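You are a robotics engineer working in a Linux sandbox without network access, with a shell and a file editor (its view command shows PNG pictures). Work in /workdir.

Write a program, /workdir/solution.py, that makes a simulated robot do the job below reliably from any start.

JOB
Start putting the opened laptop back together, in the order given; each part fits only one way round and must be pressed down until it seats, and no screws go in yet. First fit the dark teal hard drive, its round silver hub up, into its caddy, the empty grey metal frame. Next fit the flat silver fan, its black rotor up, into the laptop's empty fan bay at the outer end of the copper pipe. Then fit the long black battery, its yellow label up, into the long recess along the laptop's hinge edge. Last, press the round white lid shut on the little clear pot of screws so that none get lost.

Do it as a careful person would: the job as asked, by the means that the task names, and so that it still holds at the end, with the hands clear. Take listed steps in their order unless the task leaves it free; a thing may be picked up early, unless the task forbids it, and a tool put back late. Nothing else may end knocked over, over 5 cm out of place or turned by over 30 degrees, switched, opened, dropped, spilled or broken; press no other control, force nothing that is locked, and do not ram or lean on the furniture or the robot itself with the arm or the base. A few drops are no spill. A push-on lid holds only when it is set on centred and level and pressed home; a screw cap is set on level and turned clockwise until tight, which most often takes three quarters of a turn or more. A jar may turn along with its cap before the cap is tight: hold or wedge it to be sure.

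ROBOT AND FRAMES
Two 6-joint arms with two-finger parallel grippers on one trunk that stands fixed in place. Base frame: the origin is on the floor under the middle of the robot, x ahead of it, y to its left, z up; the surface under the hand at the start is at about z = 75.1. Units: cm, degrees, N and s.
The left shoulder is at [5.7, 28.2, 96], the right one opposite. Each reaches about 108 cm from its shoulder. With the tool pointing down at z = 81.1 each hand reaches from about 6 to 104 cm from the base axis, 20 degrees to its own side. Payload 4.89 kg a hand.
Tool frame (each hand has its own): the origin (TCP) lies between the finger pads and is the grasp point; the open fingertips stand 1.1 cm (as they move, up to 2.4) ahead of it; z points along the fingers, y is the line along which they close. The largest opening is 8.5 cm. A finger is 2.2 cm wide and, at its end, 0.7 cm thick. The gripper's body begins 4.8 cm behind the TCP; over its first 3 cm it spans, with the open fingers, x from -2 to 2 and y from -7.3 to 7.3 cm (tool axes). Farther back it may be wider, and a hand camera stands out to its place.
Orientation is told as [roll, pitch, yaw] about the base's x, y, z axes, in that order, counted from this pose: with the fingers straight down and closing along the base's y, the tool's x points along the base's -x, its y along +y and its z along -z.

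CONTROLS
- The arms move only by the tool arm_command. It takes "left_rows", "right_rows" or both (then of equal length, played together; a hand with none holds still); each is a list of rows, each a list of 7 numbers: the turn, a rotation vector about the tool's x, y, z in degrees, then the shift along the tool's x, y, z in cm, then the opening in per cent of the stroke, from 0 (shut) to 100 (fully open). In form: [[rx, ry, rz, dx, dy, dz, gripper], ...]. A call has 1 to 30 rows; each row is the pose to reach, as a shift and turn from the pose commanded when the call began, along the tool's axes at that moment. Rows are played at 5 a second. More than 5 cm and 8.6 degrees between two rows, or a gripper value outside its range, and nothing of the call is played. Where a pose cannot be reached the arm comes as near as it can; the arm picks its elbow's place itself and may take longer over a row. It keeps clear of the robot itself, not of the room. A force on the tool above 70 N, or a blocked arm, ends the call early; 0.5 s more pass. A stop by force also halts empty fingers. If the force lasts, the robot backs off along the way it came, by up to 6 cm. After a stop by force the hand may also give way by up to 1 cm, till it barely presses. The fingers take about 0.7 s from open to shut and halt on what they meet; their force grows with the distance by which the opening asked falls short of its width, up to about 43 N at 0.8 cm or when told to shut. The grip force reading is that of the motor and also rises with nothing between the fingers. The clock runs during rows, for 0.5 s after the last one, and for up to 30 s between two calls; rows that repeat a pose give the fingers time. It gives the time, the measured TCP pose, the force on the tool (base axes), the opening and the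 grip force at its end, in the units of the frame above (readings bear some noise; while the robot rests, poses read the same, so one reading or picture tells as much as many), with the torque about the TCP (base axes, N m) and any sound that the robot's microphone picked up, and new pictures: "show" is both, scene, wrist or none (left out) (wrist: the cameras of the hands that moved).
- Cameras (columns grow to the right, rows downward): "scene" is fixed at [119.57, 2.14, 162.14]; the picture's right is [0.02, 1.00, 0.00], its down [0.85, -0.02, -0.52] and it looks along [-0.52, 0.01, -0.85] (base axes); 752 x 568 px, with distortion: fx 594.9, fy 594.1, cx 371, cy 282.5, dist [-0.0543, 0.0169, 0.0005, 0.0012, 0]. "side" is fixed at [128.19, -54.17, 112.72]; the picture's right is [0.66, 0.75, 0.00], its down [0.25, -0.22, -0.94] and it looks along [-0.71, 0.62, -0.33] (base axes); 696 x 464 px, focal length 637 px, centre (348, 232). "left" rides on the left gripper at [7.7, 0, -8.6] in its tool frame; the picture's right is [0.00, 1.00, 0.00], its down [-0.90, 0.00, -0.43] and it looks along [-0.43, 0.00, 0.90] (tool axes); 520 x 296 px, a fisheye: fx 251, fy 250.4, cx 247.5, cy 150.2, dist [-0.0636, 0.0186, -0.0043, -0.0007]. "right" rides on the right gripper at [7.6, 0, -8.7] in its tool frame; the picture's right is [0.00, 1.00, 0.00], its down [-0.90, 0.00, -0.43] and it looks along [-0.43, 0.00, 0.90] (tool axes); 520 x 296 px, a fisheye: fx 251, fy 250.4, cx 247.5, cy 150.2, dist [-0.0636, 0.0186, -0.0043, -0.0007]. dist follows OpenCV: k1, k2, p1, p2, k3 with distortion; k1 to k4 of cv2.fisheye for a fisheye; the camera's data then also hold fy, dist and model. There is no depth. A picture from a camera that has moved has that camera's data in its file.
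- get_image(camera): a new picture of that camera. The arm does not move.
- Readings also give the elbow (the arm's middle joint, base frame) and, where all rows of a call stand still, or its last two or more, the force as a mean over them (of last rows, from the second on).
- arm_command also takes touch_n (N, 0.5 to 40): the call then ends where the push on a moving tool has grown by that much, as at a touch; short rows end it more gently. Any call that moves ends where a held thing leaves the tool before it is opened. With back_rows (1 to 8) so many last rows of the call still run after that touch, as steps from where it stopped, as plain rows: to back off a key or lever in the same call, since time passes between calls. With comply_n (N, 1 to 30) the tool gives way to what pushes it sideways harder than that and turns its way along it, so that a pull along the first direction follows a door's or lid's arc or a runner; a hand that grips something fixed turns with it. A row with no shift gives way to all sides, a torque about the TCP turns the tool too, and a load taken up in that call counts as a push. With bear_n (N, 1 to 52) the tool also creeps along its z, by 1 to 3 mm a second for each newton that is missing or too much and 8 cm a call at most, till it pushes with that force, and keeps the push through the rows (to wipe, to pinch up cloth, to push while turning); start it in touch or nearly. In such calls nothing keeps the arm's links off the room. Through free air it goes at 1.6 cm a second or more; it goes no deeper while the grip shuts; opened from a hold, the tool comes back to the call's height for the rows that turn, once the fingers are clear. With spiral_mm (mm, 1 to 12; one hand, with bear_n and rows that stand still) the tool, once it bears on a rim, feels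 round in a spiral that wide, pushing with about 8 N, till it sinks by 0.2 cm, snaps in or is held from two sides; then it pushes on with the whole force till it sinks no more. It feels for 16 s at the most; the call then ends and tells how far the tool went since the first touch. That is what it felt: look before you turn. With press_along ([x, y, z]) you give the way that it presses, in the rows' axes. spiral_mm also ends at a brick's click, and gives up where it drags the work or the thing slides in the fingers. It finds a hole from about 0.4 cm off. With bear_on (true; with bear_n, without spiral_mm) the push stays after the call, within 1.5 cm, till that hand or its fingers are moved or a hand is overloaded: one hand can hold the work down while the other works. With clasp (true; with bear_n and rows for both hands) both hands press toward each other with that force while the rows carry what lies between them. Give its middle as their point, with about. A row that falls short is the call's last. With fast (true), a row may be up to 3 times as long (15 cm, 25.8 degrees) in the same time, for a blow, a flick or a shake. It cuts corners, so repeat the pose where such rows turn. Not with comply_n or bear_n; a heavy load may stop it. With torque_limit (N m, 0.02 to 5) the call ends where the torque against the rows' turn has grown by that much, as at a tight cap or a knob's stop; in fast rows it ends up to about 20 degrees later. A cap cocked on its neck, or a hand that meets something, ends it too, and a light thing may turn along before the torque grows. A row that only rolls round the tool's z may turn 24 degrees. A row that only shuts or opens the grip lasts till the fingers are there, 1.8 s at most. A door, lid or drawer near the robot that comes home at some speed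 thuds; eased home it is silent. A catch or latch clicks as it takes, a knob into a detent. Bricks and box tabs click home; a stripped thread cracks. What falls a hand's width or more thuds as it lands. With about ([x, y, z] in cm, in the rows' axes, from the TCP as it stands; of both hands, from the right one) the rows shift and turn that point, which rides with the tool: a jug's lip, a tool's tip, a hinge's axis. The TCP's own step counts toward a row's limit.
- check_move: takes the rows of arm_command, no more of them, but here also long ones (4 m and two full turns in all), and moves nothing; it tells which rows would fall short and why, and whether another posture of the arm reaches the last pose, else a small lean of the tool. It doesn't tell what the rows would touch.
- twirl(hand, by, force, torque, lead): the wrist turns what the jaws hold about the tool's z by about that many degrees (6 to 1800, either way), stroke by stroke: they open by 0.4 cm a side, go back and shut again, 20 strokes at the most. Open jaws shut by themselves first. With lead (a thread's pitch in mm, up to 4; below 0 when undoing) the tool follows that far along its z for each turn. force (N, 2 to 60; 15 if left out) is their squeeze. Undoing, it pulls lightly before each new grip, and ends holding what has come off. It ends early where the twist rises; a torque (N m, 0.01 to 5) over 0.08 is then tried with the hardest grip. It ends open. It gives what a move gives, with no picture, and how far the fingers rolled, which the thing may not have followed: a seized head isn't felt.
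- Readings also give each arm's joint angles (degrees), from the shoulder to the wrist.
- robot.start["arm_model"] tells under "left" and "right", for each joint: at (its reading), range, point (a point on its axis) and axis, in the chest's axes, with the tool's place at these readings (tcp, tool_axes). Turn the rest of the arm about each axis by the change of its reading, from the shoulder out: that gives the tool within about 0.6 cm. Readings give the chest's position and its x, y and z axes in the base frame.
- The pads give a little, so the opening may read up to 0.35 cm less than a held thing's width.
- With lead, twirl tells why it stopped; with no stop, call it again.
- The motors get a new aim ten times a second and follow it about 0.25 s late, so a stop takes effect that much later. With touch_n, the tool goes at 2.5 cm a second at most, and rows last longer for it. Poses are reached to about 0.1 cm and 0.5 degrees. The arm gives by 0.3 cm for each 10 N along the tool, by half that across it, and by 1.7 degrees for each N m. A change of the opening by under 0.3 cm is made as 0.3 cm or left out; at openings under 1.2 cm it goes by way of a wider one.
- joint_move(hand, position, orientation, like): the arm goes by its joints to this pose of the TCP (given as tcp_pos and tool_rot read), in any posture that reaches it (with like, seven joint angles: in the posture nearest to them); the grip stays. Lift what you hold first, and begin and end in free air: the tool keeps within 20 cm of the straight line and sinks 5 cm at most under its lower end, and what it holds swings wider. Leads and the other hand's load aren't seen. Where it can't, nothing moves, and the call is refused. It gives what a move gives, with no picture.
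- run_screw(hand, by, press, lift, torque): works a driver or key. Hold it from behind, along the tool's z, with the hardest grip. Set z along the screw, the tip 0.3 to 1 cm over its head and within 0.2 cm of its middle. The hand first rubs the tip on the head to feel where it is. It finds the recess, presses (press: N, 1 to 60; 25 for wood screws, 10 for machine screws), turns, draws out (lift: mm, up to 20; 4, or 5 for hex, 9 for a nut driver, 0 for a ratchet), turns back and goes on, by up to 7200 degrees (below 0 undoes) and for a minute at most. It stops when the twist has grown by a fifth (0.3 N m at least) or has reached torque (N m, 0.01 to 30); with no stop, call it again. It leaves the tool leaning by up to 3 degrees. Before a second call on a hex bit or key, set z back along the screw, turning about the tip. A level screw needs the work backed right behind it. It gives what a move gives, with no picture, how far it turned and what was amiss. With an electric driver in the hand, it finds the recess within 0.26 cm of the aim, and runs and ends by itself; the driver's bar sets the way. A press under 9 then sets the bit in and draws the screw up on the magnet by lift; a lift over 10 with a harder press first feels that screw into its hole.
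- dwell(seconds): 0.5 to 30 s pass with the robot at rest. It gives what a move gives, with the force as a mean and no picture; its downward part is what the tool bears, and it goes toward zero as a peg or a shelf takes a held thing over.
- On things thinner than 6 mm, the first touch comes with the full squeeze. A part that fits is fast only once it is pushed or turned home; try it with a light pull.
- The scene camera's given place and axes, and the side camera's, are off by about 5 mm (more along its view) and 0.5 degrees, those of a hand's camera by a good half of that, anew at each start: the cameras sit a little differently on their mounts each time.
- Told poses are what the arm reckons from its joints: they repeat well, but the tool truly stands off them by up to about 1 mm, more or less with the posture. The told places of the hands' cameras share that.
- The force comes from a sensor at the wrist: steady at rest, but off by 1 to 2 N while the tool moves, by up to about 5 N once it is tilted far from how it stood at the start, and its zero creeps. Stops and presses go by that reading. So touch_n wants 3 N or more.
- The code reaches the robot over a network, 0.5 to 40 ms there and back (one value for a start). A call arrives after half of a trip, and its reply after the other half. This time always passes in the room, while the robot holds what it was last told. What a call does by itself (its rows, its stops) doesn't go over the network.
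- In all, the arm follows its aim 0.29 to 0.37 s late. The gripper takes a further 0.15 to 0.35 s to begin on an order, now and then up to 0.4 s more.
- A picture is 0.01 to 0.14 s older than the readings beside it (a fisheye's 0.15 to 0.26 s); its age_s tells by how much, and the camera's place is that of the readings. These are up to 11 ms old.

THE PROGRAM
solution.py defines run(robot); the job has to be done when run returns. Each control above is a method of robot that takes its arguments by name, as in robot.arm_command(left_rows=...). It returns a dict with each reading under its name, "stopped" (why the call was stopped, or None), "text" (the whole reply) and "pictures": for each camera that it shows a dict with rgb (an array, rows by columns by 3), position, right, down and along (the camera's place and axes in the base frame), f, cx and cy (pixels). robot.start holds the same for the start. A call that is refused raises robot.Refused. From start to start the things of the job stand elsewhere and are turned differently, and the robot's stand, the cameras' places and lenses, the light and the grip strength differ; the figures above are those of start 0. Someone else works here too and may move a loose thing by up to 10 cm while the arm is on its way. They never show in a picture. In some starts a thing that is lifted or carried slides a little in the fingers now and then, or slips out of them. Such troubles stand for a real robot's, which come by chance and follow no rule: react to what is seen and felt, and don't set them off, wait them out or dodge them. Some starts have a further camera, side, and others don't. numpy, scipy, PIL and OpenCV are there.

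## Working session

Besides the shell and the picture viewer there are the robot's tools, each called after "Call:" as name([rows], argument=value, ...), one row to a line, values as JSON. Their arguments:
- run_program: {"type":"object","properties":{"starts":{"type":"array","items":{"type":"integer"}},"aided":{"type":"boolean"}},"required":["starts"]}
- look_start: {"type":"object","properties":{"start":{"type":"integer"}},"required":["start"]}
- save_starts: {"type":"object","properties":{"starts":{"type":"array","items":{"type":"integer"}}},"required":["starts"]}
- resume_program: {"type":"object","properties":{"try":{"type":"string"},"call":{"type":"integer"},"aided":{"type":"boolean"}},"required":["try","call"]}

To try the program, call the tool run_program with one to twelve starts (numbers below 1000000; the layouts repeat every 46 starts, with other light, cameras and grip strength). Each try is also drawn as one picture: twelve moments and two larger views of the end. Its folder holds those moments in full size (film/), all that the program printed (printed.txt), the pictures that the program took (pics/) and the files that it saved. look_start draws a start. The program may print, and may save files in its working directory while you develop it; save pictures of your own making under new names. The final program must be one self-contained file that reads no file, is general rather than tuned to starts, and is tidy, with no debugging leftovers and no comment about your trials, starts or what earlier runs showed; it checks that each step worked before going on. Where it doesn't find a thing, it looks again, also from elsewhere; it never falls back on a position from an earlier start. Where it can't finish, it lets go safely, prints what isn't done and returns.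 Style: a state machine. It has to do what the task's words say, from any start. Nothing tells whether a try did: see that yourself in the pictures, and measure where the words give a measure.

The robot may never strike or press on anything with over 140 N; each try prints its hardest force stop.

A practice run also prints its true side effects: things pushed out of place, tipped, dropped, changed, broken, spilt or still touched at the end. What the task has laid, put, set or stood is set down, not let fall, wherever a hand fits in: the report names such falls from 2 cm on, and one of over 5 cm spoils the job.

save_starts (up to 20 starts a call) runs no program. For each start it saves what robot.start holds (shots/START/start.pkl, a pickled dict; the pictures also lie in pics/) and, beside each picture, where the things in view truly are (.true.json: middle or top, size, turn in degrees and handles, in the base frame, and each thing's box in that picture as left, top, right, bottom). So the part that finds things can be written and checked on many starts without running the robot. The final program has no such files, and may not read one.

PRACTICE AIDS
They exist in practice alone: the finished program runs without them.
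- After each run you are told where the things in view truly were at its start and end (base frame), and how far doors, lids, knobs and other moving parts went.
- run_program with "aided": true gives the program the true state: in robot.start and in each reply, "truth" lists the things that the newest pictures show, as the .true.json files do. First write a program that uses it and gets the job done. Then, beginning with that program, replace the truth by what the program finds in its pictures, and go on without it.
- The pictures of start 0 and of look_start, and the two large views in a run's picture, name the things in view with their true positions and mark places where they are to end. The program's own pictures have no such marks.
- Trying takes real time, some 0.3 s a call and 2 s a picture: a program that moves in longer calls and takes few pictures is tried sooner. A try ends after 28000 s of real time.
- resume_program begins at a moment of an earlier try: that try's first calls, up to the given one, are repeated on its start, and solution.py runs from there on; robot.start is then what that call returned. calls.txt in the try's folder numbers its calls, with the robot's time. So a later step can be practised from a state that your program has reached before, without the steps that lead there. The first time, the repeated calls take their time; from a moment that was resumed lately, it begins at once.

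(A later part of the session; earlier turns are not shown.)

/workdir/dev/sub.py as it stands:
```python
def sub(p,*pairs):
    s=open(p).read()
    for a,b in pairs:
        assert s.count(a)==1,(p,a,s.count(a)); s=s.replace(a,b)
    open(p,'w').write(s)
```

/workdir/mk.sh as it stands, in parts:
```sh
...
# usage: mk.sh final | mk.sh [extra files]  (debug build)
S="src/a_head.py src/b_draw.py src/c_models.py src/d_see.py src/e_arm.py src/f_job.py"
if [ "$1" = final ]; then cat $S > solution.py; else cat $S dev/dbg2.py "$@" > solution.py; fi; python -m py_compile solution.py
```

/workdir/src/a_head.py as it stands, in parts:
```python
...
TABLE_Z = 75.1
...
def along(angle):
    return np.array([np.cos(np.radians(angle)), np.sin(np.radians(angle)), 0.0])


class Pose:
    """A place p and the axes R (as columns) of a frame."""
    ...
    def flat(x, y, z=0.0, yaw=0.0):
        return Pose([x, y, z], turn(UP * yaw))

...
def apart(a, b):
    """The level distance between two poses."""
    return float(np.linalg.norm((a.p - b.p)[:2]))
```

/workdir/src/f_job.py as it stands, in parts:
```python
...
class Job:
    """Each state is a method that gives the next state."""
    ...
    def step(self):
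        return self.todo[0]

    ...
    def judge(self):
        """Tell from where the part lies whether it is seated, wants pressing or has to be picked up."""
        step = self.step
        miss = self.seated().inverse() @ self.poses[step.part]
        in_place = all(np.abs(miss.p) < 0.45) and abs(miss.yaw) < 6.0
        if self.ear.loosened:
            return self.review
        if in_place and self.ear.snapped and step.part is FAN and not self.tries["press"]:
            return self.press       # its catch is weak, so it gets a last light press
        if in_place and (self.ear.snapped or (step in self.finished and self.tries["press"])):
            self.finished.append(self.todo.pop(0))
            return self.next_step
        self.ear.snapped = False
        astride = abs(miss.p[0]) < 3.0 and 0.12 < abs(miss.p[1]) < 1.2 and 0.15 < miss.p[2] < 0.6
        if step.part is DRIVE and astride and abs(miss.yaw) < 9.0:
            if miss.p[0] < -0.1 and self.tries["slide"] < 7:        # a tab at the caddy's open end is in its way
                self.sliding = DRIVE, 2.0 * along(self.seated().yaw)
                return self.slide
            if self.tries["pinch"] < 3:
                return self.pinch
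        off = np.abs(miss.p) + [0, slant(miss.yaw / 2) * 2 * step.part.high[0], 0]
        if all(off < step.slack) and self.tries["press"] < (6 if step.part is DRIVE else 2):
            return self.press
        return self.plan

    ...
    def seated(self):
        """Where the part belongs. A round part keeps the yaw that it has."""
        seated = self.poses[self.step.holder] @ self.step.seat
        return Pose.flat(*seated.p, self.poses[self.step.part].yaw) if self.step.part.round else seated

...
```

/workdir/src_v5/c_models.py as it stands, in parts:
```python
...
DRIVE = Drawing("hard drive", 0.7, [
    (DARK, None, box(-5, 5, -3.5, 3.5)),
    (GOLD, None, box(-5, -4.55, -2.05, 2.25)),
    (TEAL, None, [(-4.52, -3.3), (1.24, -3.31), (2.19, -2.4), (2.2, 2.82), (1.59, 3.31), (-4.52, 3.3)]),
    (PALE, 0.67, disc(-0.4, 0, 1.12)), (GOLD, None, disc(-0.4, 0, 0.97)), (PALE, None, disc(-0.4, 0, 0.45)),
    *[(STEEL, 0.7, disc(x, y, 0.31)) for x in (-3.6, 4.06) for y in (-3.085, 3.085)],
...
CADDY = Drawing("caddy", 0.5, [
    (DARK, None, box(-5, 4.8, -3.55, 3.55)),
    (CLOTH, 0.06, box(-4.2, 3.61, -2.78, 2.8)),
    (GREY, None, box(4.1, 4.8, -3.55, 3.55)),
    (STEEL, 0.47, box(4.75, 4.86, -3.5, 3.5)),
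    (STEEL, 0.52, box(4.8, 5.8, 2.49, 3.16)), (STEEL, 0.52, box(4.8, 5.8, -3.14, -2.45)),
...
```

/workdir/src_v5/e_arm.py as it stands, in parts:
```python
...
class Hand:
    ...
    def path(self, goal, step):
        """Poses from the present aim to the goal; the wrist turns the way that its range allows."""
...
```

View /workdir/tmp/a.png

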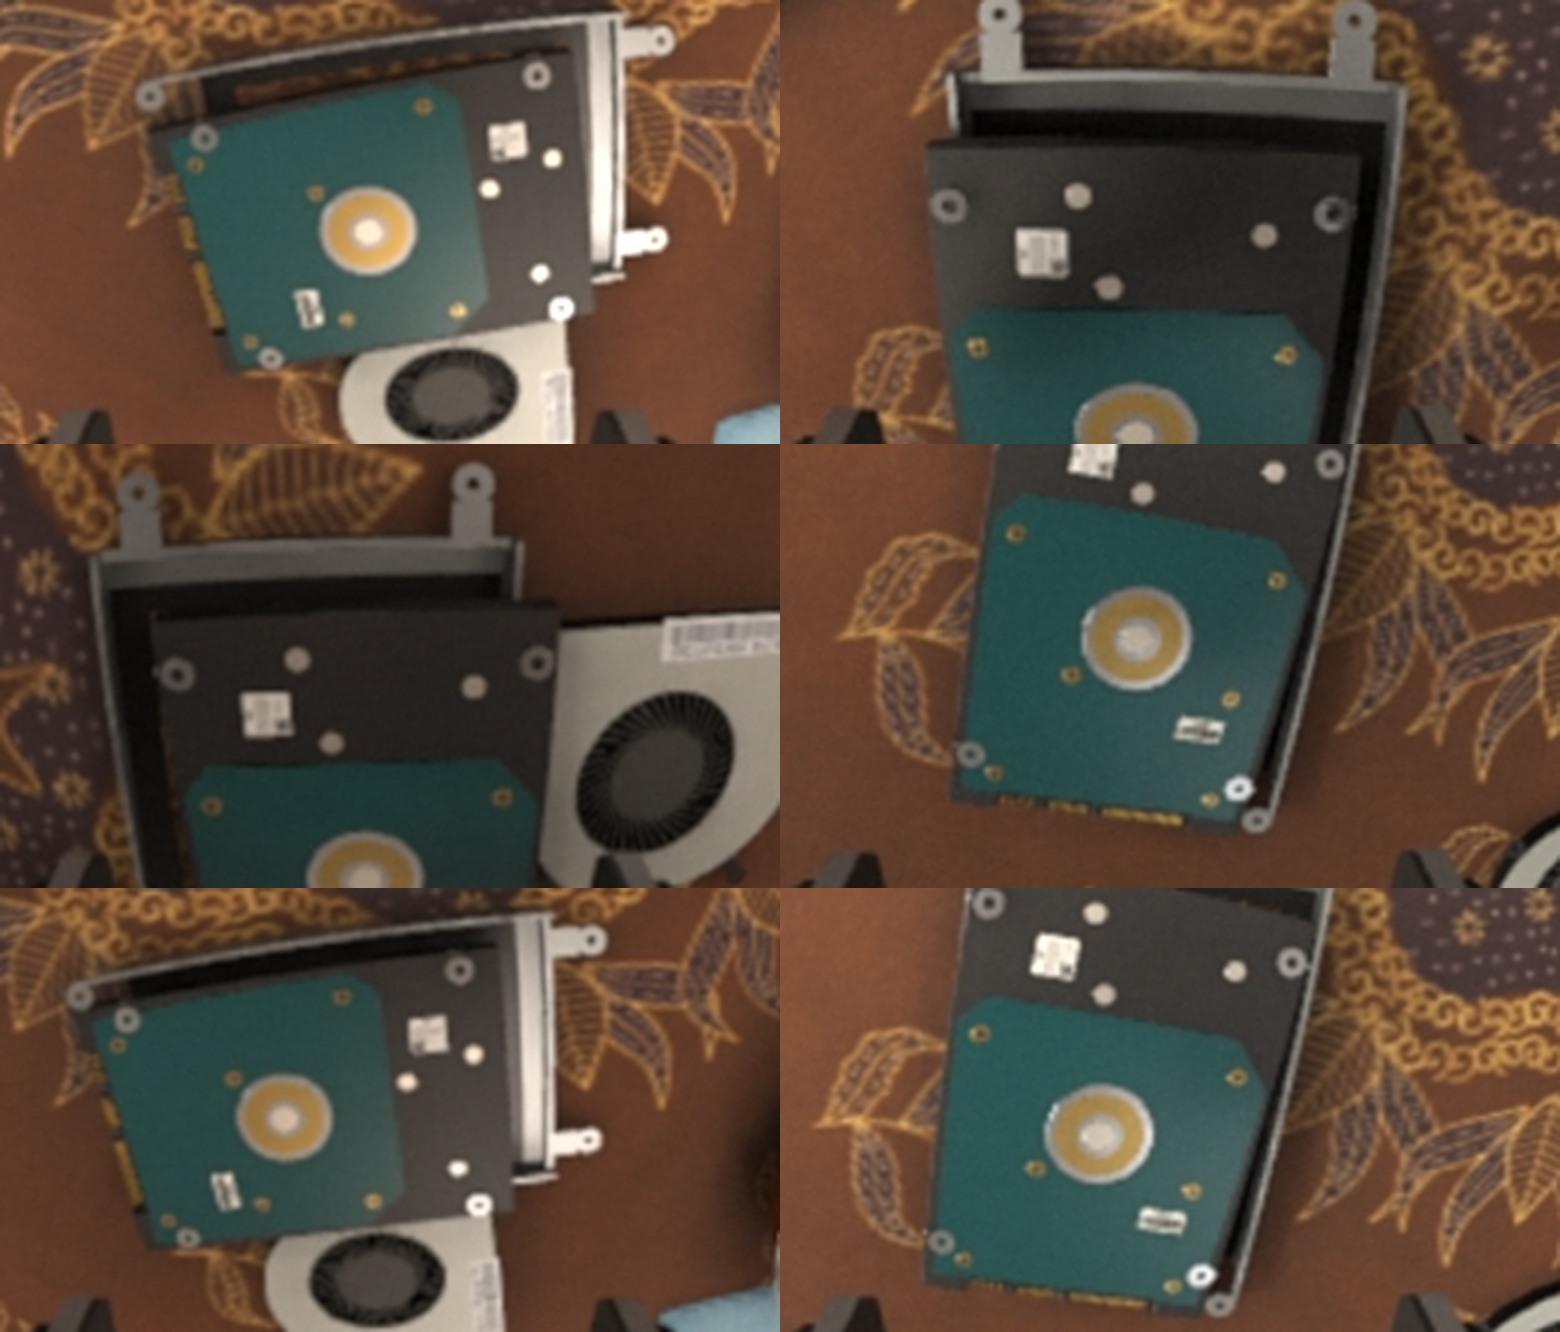

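```bash
cd /workdir && for s in 138 141 142 143 144 147 148 149; do echo "== $s"; grep -E "JUDGE|SLIDE|PINCH|PRESS|PICK" runs/051_start$s/trace.txt | sed -E 's/ hard drive \[(left|right)\]//; s/ snapped False//' | cut -c1-80 | awk '/JUDGE/{printf "\n%s", $0; next}{printf " -> %s", $3}'; echo; done; cat dev/dbg2.py | head -80
```

```text
== 138

t39 c20 JUDGE miss (-17.17 12.12 -0.06 | 8.51 t0.0) -> PICK
t66 c40 JUDGE miss (0.41 0.55 0.47 | -0.66 t2.8) -> PINCH
t89 c57 JUDGE miss (0.36 0.05 0.17 | 0.08 t1.9) -> PRESS
t110 c73 JUDGE miss (0.11 0.04 -0.06 | -0.22 t0.0) snapped True
== 141

t40 c20 JUDGE miss (-5.15 -26.99 -0.06 | 155.03 t0.0) -> PICK
t85 c49 JUDGE miss (0.83 -14.37 -0.06 | 64.98 t0.0) -> PICK
t140 c84 JUDGE miss (-1.42 -0.61 0.75 | -4.52 t0.3) -> PICK
t183 c113 JUDGE miss (-0.06 0.71 0.35 | 0.40 t6.0) -> PINCH
t207 c130 JUDGE miss (-0.04 -0.04 -0.06 | -0.16 t0.0) -> PRESS
t224 c144 JUDGE miss (-0.05 0.00 -0.06 | -0.23 t0.0) snapped True
== 142

t65 c32 JUDGE miss (-37.41 -5.75 -0.06 | 74.73 t0.0) -> SLIDE
t94 c47 JUDGE miss (-37.43 1.28 -0.06 | 74.46 t0.0) -> PICK
t144 c78 JUDGE miss (-29.55 -0.77 -0.06 | 74.79 t0.0) -> PICK
t189 c104 JUDGE miss (0.01 -0.86 0.44 | 2.46 t6.3) -> PINCH
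t217 c122 JUDGE miss (-0.03 -0.85 0.39 | 2.22 t6.6) -> PINCH
t245 c139 JUDGE miss (0.03 0.03 -0.06 | -0.02 t0.0) -> PRESS
t263 c153 JUDGE miss (0.01 0.06 -0.06 | 0.03 t0.0) snapped True
== 143

t42 c20 JUDGE miss (33.16 -3.11 -0.06 | -89.09 t0.0) -> PICK
t74 c42 JUDGE miss (-0.60 1.04 0.53 | -6.23 t6.4) -> SLIDE
t120 c69 JUDGE miss (0.25 0.90 0.37 | -6.43 t5.8) -> PINCH
t149 c86 JUDGE miss (-0.00 0.04 -0.06 | 0.22 t0.0) -> PRESS
t166 c100 JUDGE miss (-0.01 -0.02 -0.06 | 0.23 t0.0) snapped True
== 144

t41 c20 JUDGE miss (-1.50 -21.89 -0.06 | 164.99 t0.0) -> PICK
t75 c45 JUDGE miss (-1.85 -21.54 -0.06 | 150.08 t0.0) -> PICK
t114 c69 JUDGE miss (0.77 0.87 0.58 | -5.33 t2.5) -> PINCH
t141 c87 JUDGE miss (0.67 -0.00 0.13 | -0.03 t2.5) -> PRESS
t171 c107 JUDGE miss (0.31 -0.04 0.13 | 0.14 t2.4) -> PRESS
t193 c123 JUDGE miss (-0.06 0.04 -0.06 | -0.02 t0.0) snapped True
== 147

t40 c20 JUDGE miss (-25.32 -20.82 -0.06 | 119.62 t0.0) -> PICK
t100 c55 JUDGE miss (-0.09 -0.20 0.67 | -4.82 t0.2) -> PICK
t130 c77 JUDGE miss (0.67 1.22 0.51 | 0.41 t2.8) -> PICK
t180 c115 JUDGE miss (-0.09 -0.03 -0.06 | 0.10 t0.0) -> PRESS
t199 c129 JUDGE miss (-0.02 0.02 -0.06 | 0.09 t0.0) snapped True
== 148

t40 c20 JUDGE miss (13.26 29.91 -0.06 | -22.46 t0.0) -> PICK
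t97 c56 JUDGE miss (0.22 -0.80 0.41 | 4.77 t5.6) -> PINCH
t121 c73 JUDGE miss (0.21 0.04 -0.06 | -0.02 t0.0) -> PRESS
t138 c87 JUDGE miss (0.02 0.02 -0.06 | 0.02 t0.0) snapped True
== 149

t39 c20 JUDGE miss (-9.73 -19.65 -0.06 | 102.74 t0.0) -> SLIDE
t62 c34 JUDGE miss (-9.78 -17.52 -0.06 | 102.45 t0.0) -> PICK
t96 c58 JUDGE miss (-1.75 1.15 0.43 | -2.71 t7.0) -> SLIDE
t115 c72 JUDGE miss (-0.85 1.29 0.44 | -1.08 t7.3) -> PICK
t147 c95 JUDGE miss (0.27 0.73 0.56 | 4.37 t2.9) -> PINCH
t175 c112 JUDGE miss (0.35 -0.01 0.22 | 0.10 t2.2) -> PRESS
t201 c132 JUDGE miss (0.22 0.06 0.17 | -0.13 t2.6) -> PRESS
t221 c148 JUDGE miss (0.02 0.06 -0.06 | -0.02 t0.0) snapped True


# ---- debugging hooks
import pickle, time, traceback
import builtins
TRACE=open('trace.txt','w'); SUM=[]
def print(*a,**k):
    builtins.print(*a,**k,file=TRACE); TRACE.flush()
    if a and str(a[0]).startswith(('Stopped','Setback','Not done','Traceback')): builtins.print(*a)
Pose.tilt=property(lambda self: float(np.degrees(np.arccos(min(1.0, abs(self.R[2, 2]))))))
LOG=[]; TRUE={}; CLOCK=[0.0]; CALLS=[0]
def P(p): return 'None' if p is None else '(%.2f %.2f %.2f | %.2f t%.1f)'%(*p.p,p.yaw,p.tilt)
def SS(s): return 'None' if s is None else '%s fit %.2f shown %.2f'%(P(s.pose),s.fit,s.shown)
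def dump(): pickle.dump(LOG,open('log.pkl','wb'))
class Spy:
    def __init__(s,robot): s.r=robot; s.start=robot.start; s.Refused=robot.Refused
    def __getattr__(s,n):
        f=getattr(s.r,n)
        def g(**k):
            r=f(**k); CALLS[0]+=1; CLOCK[0]=r.get('time',CLOCK[0]); s.last=r
            for t in r.get('truth',[]) or []: TRUE[t['name']]=t
            extra=[l[:160] for l in r.get('text','').split('\n') if l.startswith('heard')]
            if r.get('stopped') and 'by as much as' not in r['stopped']: extra.append('STOP '+r['stopped'][:100])
            extra+=[l[:200] for l in r.get('text','').split('\n') if 'out of reach' in l]
            if any('out of reach' in e for e in extra): SUM.append('SHORT')
            if any('pop' in e for e in extra): SUM.append('pop')
            if extra: print('      >> t%.0f'%CLOCK[0],*extra)
            return r
        return g
_vinit=View.__init__
def _vi(self,picture,mount=None,tool=None,opening=None):
    _vinit(self,picture,mount,tool,opening); self.number=len(LOG)
    pose=None if tool is None else tool@Pose([0,0,0],FLIP)
    LOG.append(dict(pic=dict(picture,rgb=cv2.imencode('.png',np.asarray(picture['rgb']))[1].tobytes()),mount=mount,pose=pose and (pose.p,pose.R),w=opening,side='',truth=dict(TRUE),fits=[],time=CLOCK[0]))
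View.__init__=_vi
_fit=fit_drawing; QUIET=[0]
def _note(d,s,views,g):
    for v in views: LOG[v.number]['fits'].append((d.name,s.pose.p,s.pose.R,s.fit,s.shown,[(x.name,p.p,p.R) for x,p in v.screens],g.p,g.R))
def fit_drawing(d,g,views,*a,**k):
    s=_fit(d,g,views,*a,**k)
    if not QUIET[0]:
        _note(d,s,views,g); print('     v%d %s %s moved %.2f'%(views[0].number,d.name,SS(s),apart(s.pose,g)),np.round(s.mount,2) if k.get('mount') is not None else '')
    else: QUIET.append(round(s.fit,2))
    return s
_rec=recognise
def recognise(d,v,g,loose):
    QUIET[:]=[1]; s=_rec(d,v,g,loose); all_=QUIET[1:]; QUIET[:]=[0]
    print('     v%d REC %s %s'%(v.number,d.name,SS(s)),all_)
    g=g[0]
    if s: _note(d,s,[v],g)
    else: LOG[v.number]['miss']=(d.name,g.p,g.R)
    return s
_lah=Job.look_at_held
def _l(self):
    QUIET[:]=[1]; v=_lah(self); all_=QUIET[1:]; QUIET[:]=[0]; d=self.step.part
    print('     v%d HELD %s'%(v.number,P(self.held)),all_); _note(d,Sighting(self.poses[d],max(all_),1),[v],self.poses[d]); return v
Job.look_at_held=_l
def _wrap(name):
    f=getattr(Job,name)
    def g(self):
        print('t%.0f c%d %s %s [%s]'%(CLOCK[0],CALLS[0],name.upper(),self.step.part.name,self.hand.side),end=' ')
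        if name=='judge': print('miss',P(self.seated().inverse()@self.poses[self.step.part]),'snapped',self.ear.snapped,end='')
        if name=='pick': print(self.grip.hand.side,'hold',self.step.holds.index(self.grip.hold),self.grip.yaw,self.grip.lean,'spare %.1f %.1f'%(self.grip.spare(self.poses[self.step.part]),self.grip.spare(self.seated())),'aside',P(self.aside),end='')
        if name in('lower','let_go','carry','put_aside'): print('held',P(self.held),'w',self.hand.opening,end='')
        if name=='let_go' and self.held is not None: print(' miss',P(self.seated().inverse()@self.hand.pose@self.held),end='')
        print(); JOB[:]=[self]
        if self.step.part.name!=LAST[0]: LAST[0]=self.step.part.name; SUM.append(LAST[0])
        if name not in('judge','plan','survey'): SUM.append(dict(find='f',slide='SLIDE',pick='p'+(str(self.step.holds.index(self.grip.hold) or '') if name=='pick' else ''),carry='c',lower='l',put_aside='ASIDE',let_go='g' if name!='let_go' or self.grip is None or self.hand.opening>self.grip.hold.width-.35 else 'SLIP' if self.held is not None else 'shut',press='P',pinch='PINCH')[name])
        return f(self)
    g.__name__=name; setattr(Job,name,g)
JOB=[]; LAST=['']
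for _n in 'survey find judge plan slide pick carry lower put_aside let_go press pinch'.split(): _wrap(_n)
_fd=Hand.feel_down
def _f(self,goal,*a,**k):
    t=_fd(self,goal,*a,**k); print('     feel',t,'off goal',P(goal.inverse()@self.pose),'tip %.2f'%(self.tips_over(Pose.flat(0,0,TABLE_Z))),'F',self.force,'w',self.opening); return t
Hand.feel_down=_f
_pu=Hand.push
def _p(self,force):
    z=self.pose.p[2]; Fs=[]; rd=self.read
    def r(reply): rd(reply); Fs.append(round(self.force[2]))
```

```bash
cd /workdir && cp -r src src_v6 && python - <<'E'
import sys; sys.path.insert(0,'dev')
from sub import sub
sub('src/f_job.py',
("""        astride = abs(miss.p[0]) < 3.0 and 0.12 < abs(miss.p[1]) < 1.2 and 0.15 < miss.p[2] < 0.6
        if step.part is DRIVE and astride and abs(miss.yaw) < 9.0:
            if miss.p[0] < -0.1 and self.tries["slide"] < 7:        # a tab at the caddy's open end is in its way
                self.sliding = DRIVE, 2.0 * along(self.seated().yaw)
                return self.slide
            if self.tries["pinch"] < 3:
                return self.pinch
""",
"""        astride = -4.9 < miss.p[0] < 3.0 and 0.12 < abs(miss.p[1]) < 1.2 and 0.15 < miss.p[2] < 0.6
        if step.part is DRIVE and astride and abs(miss.yaw) < 9.0:
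            if miss.p[0] < -0.1 and self.tries["slide"] < 5:
                # A tab at the caddy's open end is in its way: it goes in past that, or out till it can be taken.
                self.sliding = DRIVE, (1.5 if miss.p[0] > -0.65 else -5.6 - miss.p[0]) * along(self.seated().yaw)
                return self.slide
            if miss.p[0] > -0.65 and self.tries["pinch"] < 3:
                return self.pinch
"""))
E
cat dev/x12.py; ./mk.sh dev/x12.py; sed -n 62,72p runs/051_start139/calls.txt | cut -c1-140; sed -n 32,40p runs/051_start140/calls.txt | cut -c1-140
```

```text
# experiment: stop after the drive
STEPS=STEPS[:1]
62 106.0 s get_image
63 108.5 s arm_command
64 108.5 s get_image
65 110.1 s arm_command
66 111.6 s arm_command
67 113.8 s arm_command
68 115.0 s arm_command
69 116.4 s arm_command
70 119.0 s arm_command
71 120.3 s arm_command
72 120.3 s get_image
32 57.8 s arm_command
33 60.1 s arm_command
34 62.4 s arm_command
35 64.8 s arm_command
36 66.1 s arm_command
37 67.7 s arm_command
38 72.4 s arm_command
39 73.5 s arm_command
40 74.8 s arm_command
```

Call:
resume_program(try="051_start139", call=68)

```text
start 139: the program ran to its end; ended at 492 s after 232 calls; force stops 0; side effects: none; picture: runs/052_start139/film.png
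truly, at the start (base frame, cm): drive caddy middle [87.8, -0.8, 75.4], turned 87.0 degrees; opened laptop middle [54.6, 8.3, 76.5], turned -89.0 degrees; screw pot middle [65.3, -14.0, 76.1], turned -90.0 degrees; 4 GB memory module middle [60.9, 16.2, 76.6], turned -89.0 degrees; screw pot lid middle [62.0, -23.0, 75.4], turned -90.0 degrees; solid state drive middle [80.5, -38.0, 75.4], turned -98.0 degrees; hard drive middle [84.0, 13.0, 75.4], turned 0.0 degrees; copper heat sink middle [52.3, 19.5, 76.6], turned -89.0 degrees; laptop battery middle [73.6, 6.4, 75.5], turned -90.0 degrees; wireless card middle [51.8, 13.1, 76.7], turned -89.0 degrees; toothbrush middle [59.9, -13.3, 75.8], turned 23.0 degrees; laptop screen lid middle [54.7, 8.3, 75.3], turned to -0.0 degrees (shut 0.0, open 130.0); steel parts dish middle [95.0, 28.0, 76.6], turned -90.0 degrees; 8 GB memory module middle [87.0, -45.0, 75.2], turned -78.0 degrees; fan rotor middle [96.0, 11.0, 75.4], turned to 0.0 degrees (shut 0.0, open 360.0); laptop fan middle [96.6, 10.8, 75.4], turned -90.0 degrees
truly, at the end (base frame, cm): drive caddy middle [88.7, -1.0, 75.4], turned 89.0 degrees; opened laptop middle [54.6, 8.3, 76.5], turned -89.0 degrees; screw pot middle [65.3, -14.0, 76.1], turned -90.0 degrees; copper heat sink middle [52.3, 19.5, 76.6], turned -89.0 degrees; screw pot lid middle [62.0, -23.0, 75.4], turned -90.0 degrees; wireless card middle [51.8, 13.1, 76.7], turned -89.0 degrees
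truly, parts that move: laptop screen lid turns from 0 (shut) to 130 (open) degrees: -0 at the start, -0 to -0 on the way, -0 at the end; fan rotor turns from 0 (shut) to 360 (open) degrees: 0 at the start, 0 to 0 on the way, 0 at the end
hard drive f SLIDE f SLIDE f SLIDE f p g f p1 c l SLIP f PINCH g f P f
```

Call:
resume_program(try="051_start140", call=36)

```text
start 140: the program ran to its end; ended at 1124 s after 696 calls; force stops 0; side effects: caddy was pushed out of place; picture: runs/053_start140/film.png
truly, at the start (base frame, cm): drive caddy middle [81.5, 9.5, 75.4], turned 156.0 degrees; opened laptop middle [49.6, 18.3, 76.5], turned -89.0 degrees; screw pot middle [60.3, -4.0, 76.1], turned -90.0 degrees; solid state drive middle [75.5, -28.0, 75.4], turned -98.0 degrees; screw pot lid middle [57.0, -13.0, 75.4], turned -90.0 degrees; 8 GB memory module middle [82.0, -35.0, 75.2], turned -78.0 degrees; toothbrush middle [54.9, -3.3, 75.8], turned 23.0 degrees; 4 GB memory module middle [55.9, 26.2, 76.6], turned -89.0 degrees; copper heat sink middle [47.3, 29.5, 76.6], turned -89.0 degrees; steel parts dish middle [90.0, 38.0, 76.6], turned -90.0 degrees; hard drive middle [79.0, 23.0, 75.4], turned 0.0 degrees; laptop battery middle [68.6, 16.4, 75.5], turned -90.0 degrees; wireless card middle [46.8, 23.1, 76.7], turned -89.0 degrees; laptop charging plug middle [96.5, -23.9, 75.5], turned 0.0 degrees; laptop screen lid middle [49.7, 18.3, 75.3], turned to -0.0 degrees (shut 0.0, open 130.0); fan rotor middle [91.0, 21.0, 75.4], turned to 0.0 degrees (shut 0.0, open 360.0)
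truly, at the end (base frame, cm): drive caddy middle [86.7, -10.8, 75.4], turned 123.0 degrees; opened laptop middle [49.6, 18.3, 76.5], turned -89.0 degrees; screw pot middle [60.3, -4.0, 76.1], turned -90.0 degrees; copper heat sink middle [47.3, 29.5, 76.6], turned -89.0 degrees; wireless card middle [46.8, 23.1, 76.7], turned -89.0 degrees; 4 GB memory module middle [55.9, 26.2, 76.6], turned -89.0 degrees; laptop screen lid middle [49.7, 18.3, 75.3], turned to -0.0 degrees (shut 0.0, open 130.0); laptop charger cord middle [74.3, -67.2, 77.6]
truly, parts that move: laptop screen lid turns from 0 (shut) to 130 (open) degrees: -0 at the start, -0 to -0 on the way, -0 at the end; fan rotor turns from 0 (shut) to 360 (open) degrees: 0 at the start, 0 to 0 on the way, 0 at the end; test button slides from 0 (shut) to 2 (open) mm: -0 at the start, -0 to -0 on the way, -0 at the end
Setback: too many tries to slide the hard drive
hard drive f SLIDE f SLIDE f SLIDE f SLIDE f SLIDE f p g f p2 SLIP f SLIDE f p shut f p2 shut f p1 g f SLIDE f p g f p1 shut f p2 g f SLIDE f p shut f p1 shut f p2 shut f SLIDE f p shut f p1 shut f p2 shut f SLIDE f p shut f p1 g f p2 shut f f SLIDE f SLIDE f SLIDE f SLIDE f SLIDE f p shut f p1 c ASIDE SLIP f p c l g f P f
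```

```bash
cd /workdir && for r in 052_start139 053_start140; do echo "== $r"; grep -E "JUDGE|REC caddy|SLIDE|PINCH|PRESS|PICK|feel|LET_GO" runs/$r/trace.txt | sed -E 's/ hard drive \[(left|right)\]//; s/ snapped False//; s/\[[0-9., ]+\]$//' | cut -c1-110 | head -48; done
```

```text
== 052_start139
     v8 REC caddy None 
     v10 REC caddy None 
     v11 REC caddy None 
     v15 REC caddy None 
     v17 REC caddy None 
     v18 REC caddy None 
     v19 REC caddy None 
     v21 REC caddy None 
     v22 REC caddy None 
     v23 REC caddy None 
     v25 REC caddy (87.87 -0.72 75.10 | 87.01 t0.0) fit 0.77 shown 0.42 
     v26 REC caddy (87.91 -0.75 75.10 | 87.10 t0.0) fit 0.81 shown 0.64 
t299 c101 JUDGE miss (-1.32 -0.90 0.40 | 2.55 t7.0)
t299 c101 SLIDE 
     feel True off goal (0.11 0.03 0.39 | -0.05 t0.1) tip 1.06 F [-0.5 -0.9  0.9] w 3.52
     v29 REC caddy (87.97 -1.21 75.10 | 87.23 t0.0) fit 0.70 shown 0.69 
t331 c119 JUDGE miss (-2.97 -0.92 0.39 | 3.00 t6.8)
t331 c119 SLIDE 
     feel True off goal (0.05 -0.01 0.45 | 0.27 t0.1) tip 1.09 F [-0.4 -0.4  1.3] w 3.48
     v32 REC caddy (87.93 -1.20 75.10 | 87.61 t0.0) fit 0.69 shown 0.73 
t351 c133 JUDGE miss (-4.35 -0.91 0.39 | 2.85 t6.7)
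t351 c133 SLIDE 
     feel True off goal (-0.01 -0.01 0.72 | -0.26 t0.1) tip 1.37 F [-0.2  0.4  1.1] w 3.52
     v35 REC caddy (87.95 -1.25 75.10 | 87.71 t0.0) fit 0.68 shown 0.74 
t370 c147 JUDGE miss (-5.21 -0.89 0.43 | 2.68 t7.4)
t370 c147 PICK right hold 0 0 5 spare 5.7 1.1 aside None
     feel True off goal (0.08 0.02 0.87 | -0.24 t0.5) tip 1.13 F [ 0.1 -0.4  1.5] w 8.12
t380 c152 LET_GO held None w 8.12
     v38 REC caddy (87.96 -1.20 75.10 | 88.53 t0.0) fit 0.69 shown 0.74 
t391 c161 JUDGE miss (-5.26 -0.77 0.39 | 1.97 t7.3)
t391 c161 PICK right hold 1 0 -5 spare 4.8 -0.2 aside None
     feel True off goal (-0.03 0.02 0.28 | 0.29 t0.4) tip 0.53 F [-0.3 -0.4  1.3] w 8.16
     feel True off goal (-0.09 -0.08 1.15 | -0.06 t0.5) tip 1.23 F [-0.9 -0.9  1.1] w 6.05
     feel True off goal (-0.08 0.01 1.55 | -0.32 t0.4) tip 1.40 F [-0.4 -0.7  0.5] w 6.05
t427 c189 LET_GO held (2.00 -0.03 -1.91 | -0.19 t4.6) w 6.05 miss (0.18 0.01 1.21 | -0.29 t0.5)
     v46 REC caddy (88.14 -1.16 75.10 | 88.82 t0.0) fit 0.78 shown 0.47 
t439 c198 JUDGE miss (0.19 -1.02 0.38 | 0.81 t6.1)
t439 c198 PINCH 
     feel True off goal (0.16 -0.02 0.47 | -0.17 t0.6) tip 0.49 F [-0.4 -0.8  0. ] w 8.51
t454 c206 LET_GO held None w 7.04
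     v49 REC caddy (88.73 -0.92 75.10 | 88.72 t0.0) fit 0.76 shown 0.71 
t466 c215 JUDGE miss (0.05 0.01 -0.06 | 0.08 t0.0)
t466 c215 PRESS 
     feel True off goal (0.13 -0.03 0.69 | 0.10 t0.0) tip 0.80 F [-1.2 -0.6  1.1] w 3.48
     v52 REC caddy (88.71 -0.93 75.10 | 88.39 t0.0) fit 0.86 shown 0.71 
t484 c229 JUDGE miss (0.05 -0.05 -0.06 | 0.43 t0.0) snapped True
== 053_start140
     v5 REC caddy None 
     v7 REC caddy None 
     v8 REC caddy None 
     v9 REC caddy None 
     v11 REC caddy (81.37 9.43 75.10 | 156.11 t0.0) fit 0.72 shown 0.40 
     v12 REC caddy (81.45 9.42 75.10 | 156.26 t0.0) fit 0.84 shown 0.55 
t156 c47 JUDGE miss (-1.02 0.64 0.39 | -2.38 t5.5)
t156 c47 SLIDE 
     feel True off goal (0.00 0.02 0.77 | 0.12 t0.2) tip 1.42 F [-0.1 -0.7  1.1] w 3.53
     v15 REC caddy (83.31 8.55 75.10 | 156.06 t0.0) fit 0.81 shown 0.64 
t178 c61 JUDGE miss (-3.09 0.45 0.38 | -1.64 t5.7)
t178 c61 SLIDE 
     feel True off goal (0.12 -0.01 0.79 | 0.07 t0.2) tip 1.43 F [-0.5 -0.6  1.2] w 3.53
     v18 REC caddy (85.56 7.53 75.10 | 156.03 t0.0) fit 0.81 shown 0.64 
t198 c75 JUDGE miss (-3.10 0.48 0.38 | -1.65 t5.7)
t198 c75 SLIDE 
     feel True off goal (0.13 0.02 0.76 | -0.08 t0.4) tip 1.41 F [-0.4  0.   0.9] w 3.56
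     v21 REC caddy (87.59 6.60 75.10 | 156.06 t0.0) fit 0.81 shown 0.65 
t218 c89 JUDGE miss (-3.25 0.49 0.38 | -1.78 t6.2)
t218 c89 SLIDE 
     feel True off goal (0.19 0.01 0.77 | 0.21 t0.4) tip 1.44 F [0.  0.2 1. ] w 3.56
     v24 REC caddy (89.66 5.71 75.10 | 155.93 t0.0) fit 0.80 shown 0.66 
t238 c103 JUDGE miss (-3.31 0.46 0.35 | -1.62 t6.1)
t238 c103 SLIDE 
     feel True off goal (0.30 0.06 0.74 | -0.20 t0.5) tip 1.41 F [0.3 0.3 1.3] w 3.49
     v27 REC caddy (91.68 4.85 75.10 | 155.94 t0.0) fit 0.78 shown 0.66 
t258 c117 JUDGE miss (-3.36 0.49 0.39 | -1.69 t6.2)
t258 c117 PICK left hold 0 180 15 spare 0.7 3.9 aside None
     feel True off goal (0.06 0.01 0.23 | 0.18 t0.1) tip 0.47 F [ 0.3 -0.4  1.5] w 8.14
t277 c126 LET_GO held None w 7.42
     v31 REC caddy (91.58 4.37 75.10 | 157.67 t0.0) fit 0.73 shown 0.68 
t288 c135 JUDGE miss (-3.33 0.40 0.36 | -4.71 t7.0)
t288 c135 PICK left hold 2 180 15 spare 2.2 5.8 aside None
     feel True off goal (0.06 -0.04 0.30 | -0.20 t0.4) tip 0.51 F [ 0.3 -0.1  1.5] w 8.14
t306 c145 LET_GO held (1.73 -0.10 -2.73 | -179.79 t15.1) w 6.05 miss (-3.30 0.41 2.10 | -4.64 t0.4)
     v36 REC caddy (92.70 5.36 75.10 | 153.45 t0.0) fit 0.74 shown 0.69 
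t316 c153 JUDGE miss (-3.41 0.38 0.45 | -4.79 t6.8)
t316 c153 SLIDE 
     feel True off goal (0.29 0.03 0.62 | 0.03 t0.3) tip 1.40 F [-0.1 -0.7  0.2] w 3.56
     v39 REC caddy (86.60 -1.17 75.10 | 156.54 t0.0) fit 0.74 shown 0.61 
     v40 REC caddy (86.58 -1.22 75.10 | 156.38 t0.0) fit 0.75 shown 0.67 
t346 c171 JUDGE miss (-3.44 0.43 0.37 | -4.93 t7.1)
t346 c171 PICK left hold 0 180 15 spare 2.2 5.9 aside None
     feel True off goal (0.10 0.03 0.31 | 0.08 t0.1) tip 0.54 F [ 0.4 -0.4  0.8] w 8.14
t361 c181 LET_GO held None w 6.05
     v44 REC caddy (86.20 -2.40 75.10 | 155.20 t0.0) fit 0.74 shown 0.67 
t372 c190 JUDGE miss (-3.50 0.79 0.37 | -4.74 t7.4)
t372 c190 PICK left hold 2 180 10 spare 1.9 5.6 aside None
```

```bash
cd /workdir && python - <<'E'
import sys; sys.path.insert(0,'dev')
from sub import sub
sub('src/f_job.py',
("""        astride = -4.9 < miss.p[0] < 3.0 and""","""        astride = abs(miss.p[0]) < 3.0 and"""),
("""                self.sliding = DRIVE, (1.5 if miss.p[0] > -0.65 else -5.6 - miss.p[0]) * along(self.seated().yaw)
""","""                way = 0.0 if miss.p[0] > -0.65 else np.copysign(120.0, miss.p[1])
                self.sliding = DRIVE, 2.0 * along(self.seated().yaw + way)
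"""))
E
cat > dev/x14.py <<'E'

# experiment: drive step only, with the caddy's place handed over (for resumed runs)
STEPS=STEPS[:1]
_survey=Job.survey
def survey(self):
    nxt=_survey(self)
    known=[Pose.flat(87.9,-0.76,TABLE_Z,87.0),Pose.flat(81.45,9.42,TABLE_Z,156.2)]
    self.poses[CADDY]=min(known,key=lambda p: apart(p,self.poses[DRIVE]))
    return nxt
Job.survey=survey
E
./mk.sh dev/x14.py
```

```text
(no output)
```

Call:
resume_program(try="051_start140", call=36)

```text
start 140: the program ran to its end; ended at 2506 s after 1641 calls; force stops 2, the hardest at 70 N; side effects: none; picture: runs/054_start140/film.png
truly, at the start (base frame, cm): drive caddy middle [81.5, 9.5, 75.4], turned 156.0 degrees; opened laptop middle [49.6, 18.3, 76.5], turned -89.0 degrees; screw pot middle [60.3, -4.0, 76.1], turned -90.0 degrees; solid state drive middle [75.5, -28.0, 75.4], turned -98.0 degrees; screw pot lid middle [57.0, -13.0, 75.4], turned -90.0 degrees; 8 GB memory module middle [82.0, -35.0, 75.2], turned -78.0 degrees; toothbrush middle [54.9, -3.3, 75.8], turned 23.0 degrees; 4 GB memory module middle [55.9, 26.2, 76.6], turned -89.0 degrees; copper heat sink middle [47.3, 29.5, 76.6], turned -89.0 degrees; steel parts dish middle [90.0, 38.0, 76.6], turned -90.0 degrees; hard drive middle [79.0, 23.0, 75.4], turned 0.0 degrees; laptop battery middle [68.6, 16.4, 75.5], turned -90.0 degrees; wireless card middle [46.8, 23.1, 76.7], turned -89.0 degrees; laptop charging plug middle [96.5, -23.9, 75.5], turned 0.0 degrees; laptop screen lid middle [49.7, 18.3, 75.3], turned to -0.0 degrees (shut 0.0, open 130.0); fan rotor middle [91.0, 21.0, 75.4], turned to 0.0 degrees (shut 0.0, open 360.0)
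truly, at the end (base frame, cm): drive caddy middle [82.3, 0.9, 75.4], turned 155.0 degrees; opened laptop middle [49.6, 18.3, 76.5], turned -89.0 degrees; screw pot middle [60.3, -4.0, 76.1], turned -90.0 degrees; copper heat sink middle [47.3, 29.5, 76.6], turned -89.0 degrees; wireless card middle [46.8, 23.1, 76.7], turned -89.0 degrees; 4 GB memory module middle [55.9, 26.2, 76.6], turned -89.0 degrees; laptop screen lid middle [49.7, 18.3, 75.3], turned to -0.0 degrees (shut 0.0, open 130.0); laptop charger cord middle [74.3, -67.2, 77.6]
truly, parts that move: laptop screen lid turns from 0 (shut) to 130 (open) degrees: -0 at the start, -0 to -0 on the way, -0 at the end; fan rotor turns from 0 (shut) to 360 (open) degrees: 0 at the start, 0 to 0 on the way, 0 at the end
Setback: too many tries to slide the hard drive
Setback: too many tries to slide the hard drive
Setback: too many tries to slide the hard drive
Not done: fit the hard drive into its caddy
hard drive f SLIDE f SLIDE f SLIDE f SLIDE f SLIDE f p g f p1 g f p2 g f SLIDE f p g f p1 g f p2 SLIP f p shut f p1 shut f p2 shut f SLIDE f p shut f p1 shut f p2 shut f SLIDE f p shut f p1 g f p2 shut f SLIDE f p shut f p1 shut f p2 shut f SLIDE f p shut f p1 shut f p2 g f f SLIDE f SLIDE f SLIDE f SLIDE f SLIDE f p shut f p1 g f p2 shut f SLIDE f p shut f p1 g f p2 shut f SLIDE f p shut f p1 shut f p2 shut f SLIDE f p shut f p1 shut f p2 g f SLIDE f p shut f p1 shut f p2 shut f SLIDE f p g f p1 g f p2 shut f f SLIDE f SLIDE f SLIDE f SLIDE f SLIDE f p shut f p1 shut f p2 g f SLIDE f p shut f p1 shut f p2 SLIP f p shut f p1 shut f p2 shut f SLIDE f p shut f p1 shut f p2 shut f SLIDE f p g f p1 g f p2 g f SLIDE f p shut f p1 g f p2 shut f SLIDE f p g f p1 g f p2 c ASIDE g f p shut f p1 g f p2 shut f
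```

Call:
resume_program(try="051_start139", call=68)

```text
start 139: the program ran to its end; ended at 1802 s after 1186 calls; force stops 0; side effects: caddy was pushed out of place; picture: runs/055_start139/film.png
truly, at the start (base frame, cm): drive caddy middle [87.8, -0.8, 75.4], turned 87.0 degrees; opened laptop middle [54.6, 8.3, 76.5], turned -89.0 degrees; screw pot middle [65.3, -14.0, 76.1], turned -90.0 degrees; 4 GB memory module middle [60.9, 16.2, 76.6], turned -89.0 degrees; screw pot lid middle [62.0, -23.0, 75.4], turned -90.0 degrees; solid state drive middle [80.5, -38.0, 75.4], turned -98.0 degrees; hard drive middle [84.0, 13.0, 75.4], turned 0.0 degrees; copper heat sink middle [52.3, 19.5, 76.6], turned -89.0 degrees; laptop battery middle [73.6, 6.4, 75.5], turned -90.0 degrees; wireless card middle [51.8, 13.1, 76.7], turned -89.0 degrees; toothbrush middle [59.9, -13.3, 75.8], turned 23.0 degrees; laptop screen lid middle [54.7, 8.3, 75.3], turned to -0.0 degrees (shut 0.0, open 130.0); steel parts dish middle [95.0, 28.0, 76.6], turned -90.0 degrees; 8 GB memory module middle [87.0, -45.0, 75.2], turned -78.0 degrees; fan rotor middle [96.0, 11.0, 75.4], turned to 0.0 degrees (shut 0.0, open 360.0); laptop fan middle [96.6, 10.8, 75.4], turned -90.0 degrees
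truly, at the end (base frame, cm): drive caddy middle [93.0, -16.9, 75.4], turned 84.0 degrees; opened laptop middle [54.6, 8.3, 76.5], turned -89.0 degrees; screw pot middle [65.3, -14.0, 76.1], turned -90.0 degrees; copper heat sink middle [52.3, 19.5, 76.6], turned -89.0 degrees; screw pot lid middle [62.0, -23.0, 75.4], turned -90.0 degrees; wireless card middle [51.8, 13.1, 76.7], turned -89.0 degrees
truly, parts that move: laptop screen lid turns from 0 (shut) to 130 (open) degrees: -0 at the start, -0 to -0 on the way, -0 at the end; fan rotor turns from 0 (shut) to 360 (open) degrees: 0 at the start, 0 to 0 on the way, 0 at the end
Setback: too many tries to slide the hard drive
Setback: too many tries to slide the hard drive
Setback: too many tries to slide the hard drive
Not done: fit the hard drive into its caddy
hard drive f SLIDE f SLIDE f SLIDE f SLIDE f SLIDE f SLIDE f p g f p1 g f p2 shut f SLIDE f p g f p1 g f p2 shut f SLIDE f p g f p1 g f p2 g f SLIDE f p g f p1 g f p2 g f SLIDE f p g f p1 g f p2 g f f SLIDE f SLIDE f SLIDE f SLIDE f SLIDE f SLIDE f p g f p1 g f p2 g f SLIDE f p g f p1 g f p2 g f SLIDE f p g f p1 g f p2 g f SLIDE f p g f p1 g f p2 g f SLIDE f p g f p1 g f p2 g f f SLIDE f SLIDE f SLIDE f SLIDE f SLIDE f SLIDE f p g f p1 g f p2 g f SLIDE f p g f p1 g f p2 g f SLIDE f p g f p1 g f p2 g f SLIDE f p g f p1 g f p2 g f SLIDE f p g f p1 g f p2 g f
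```

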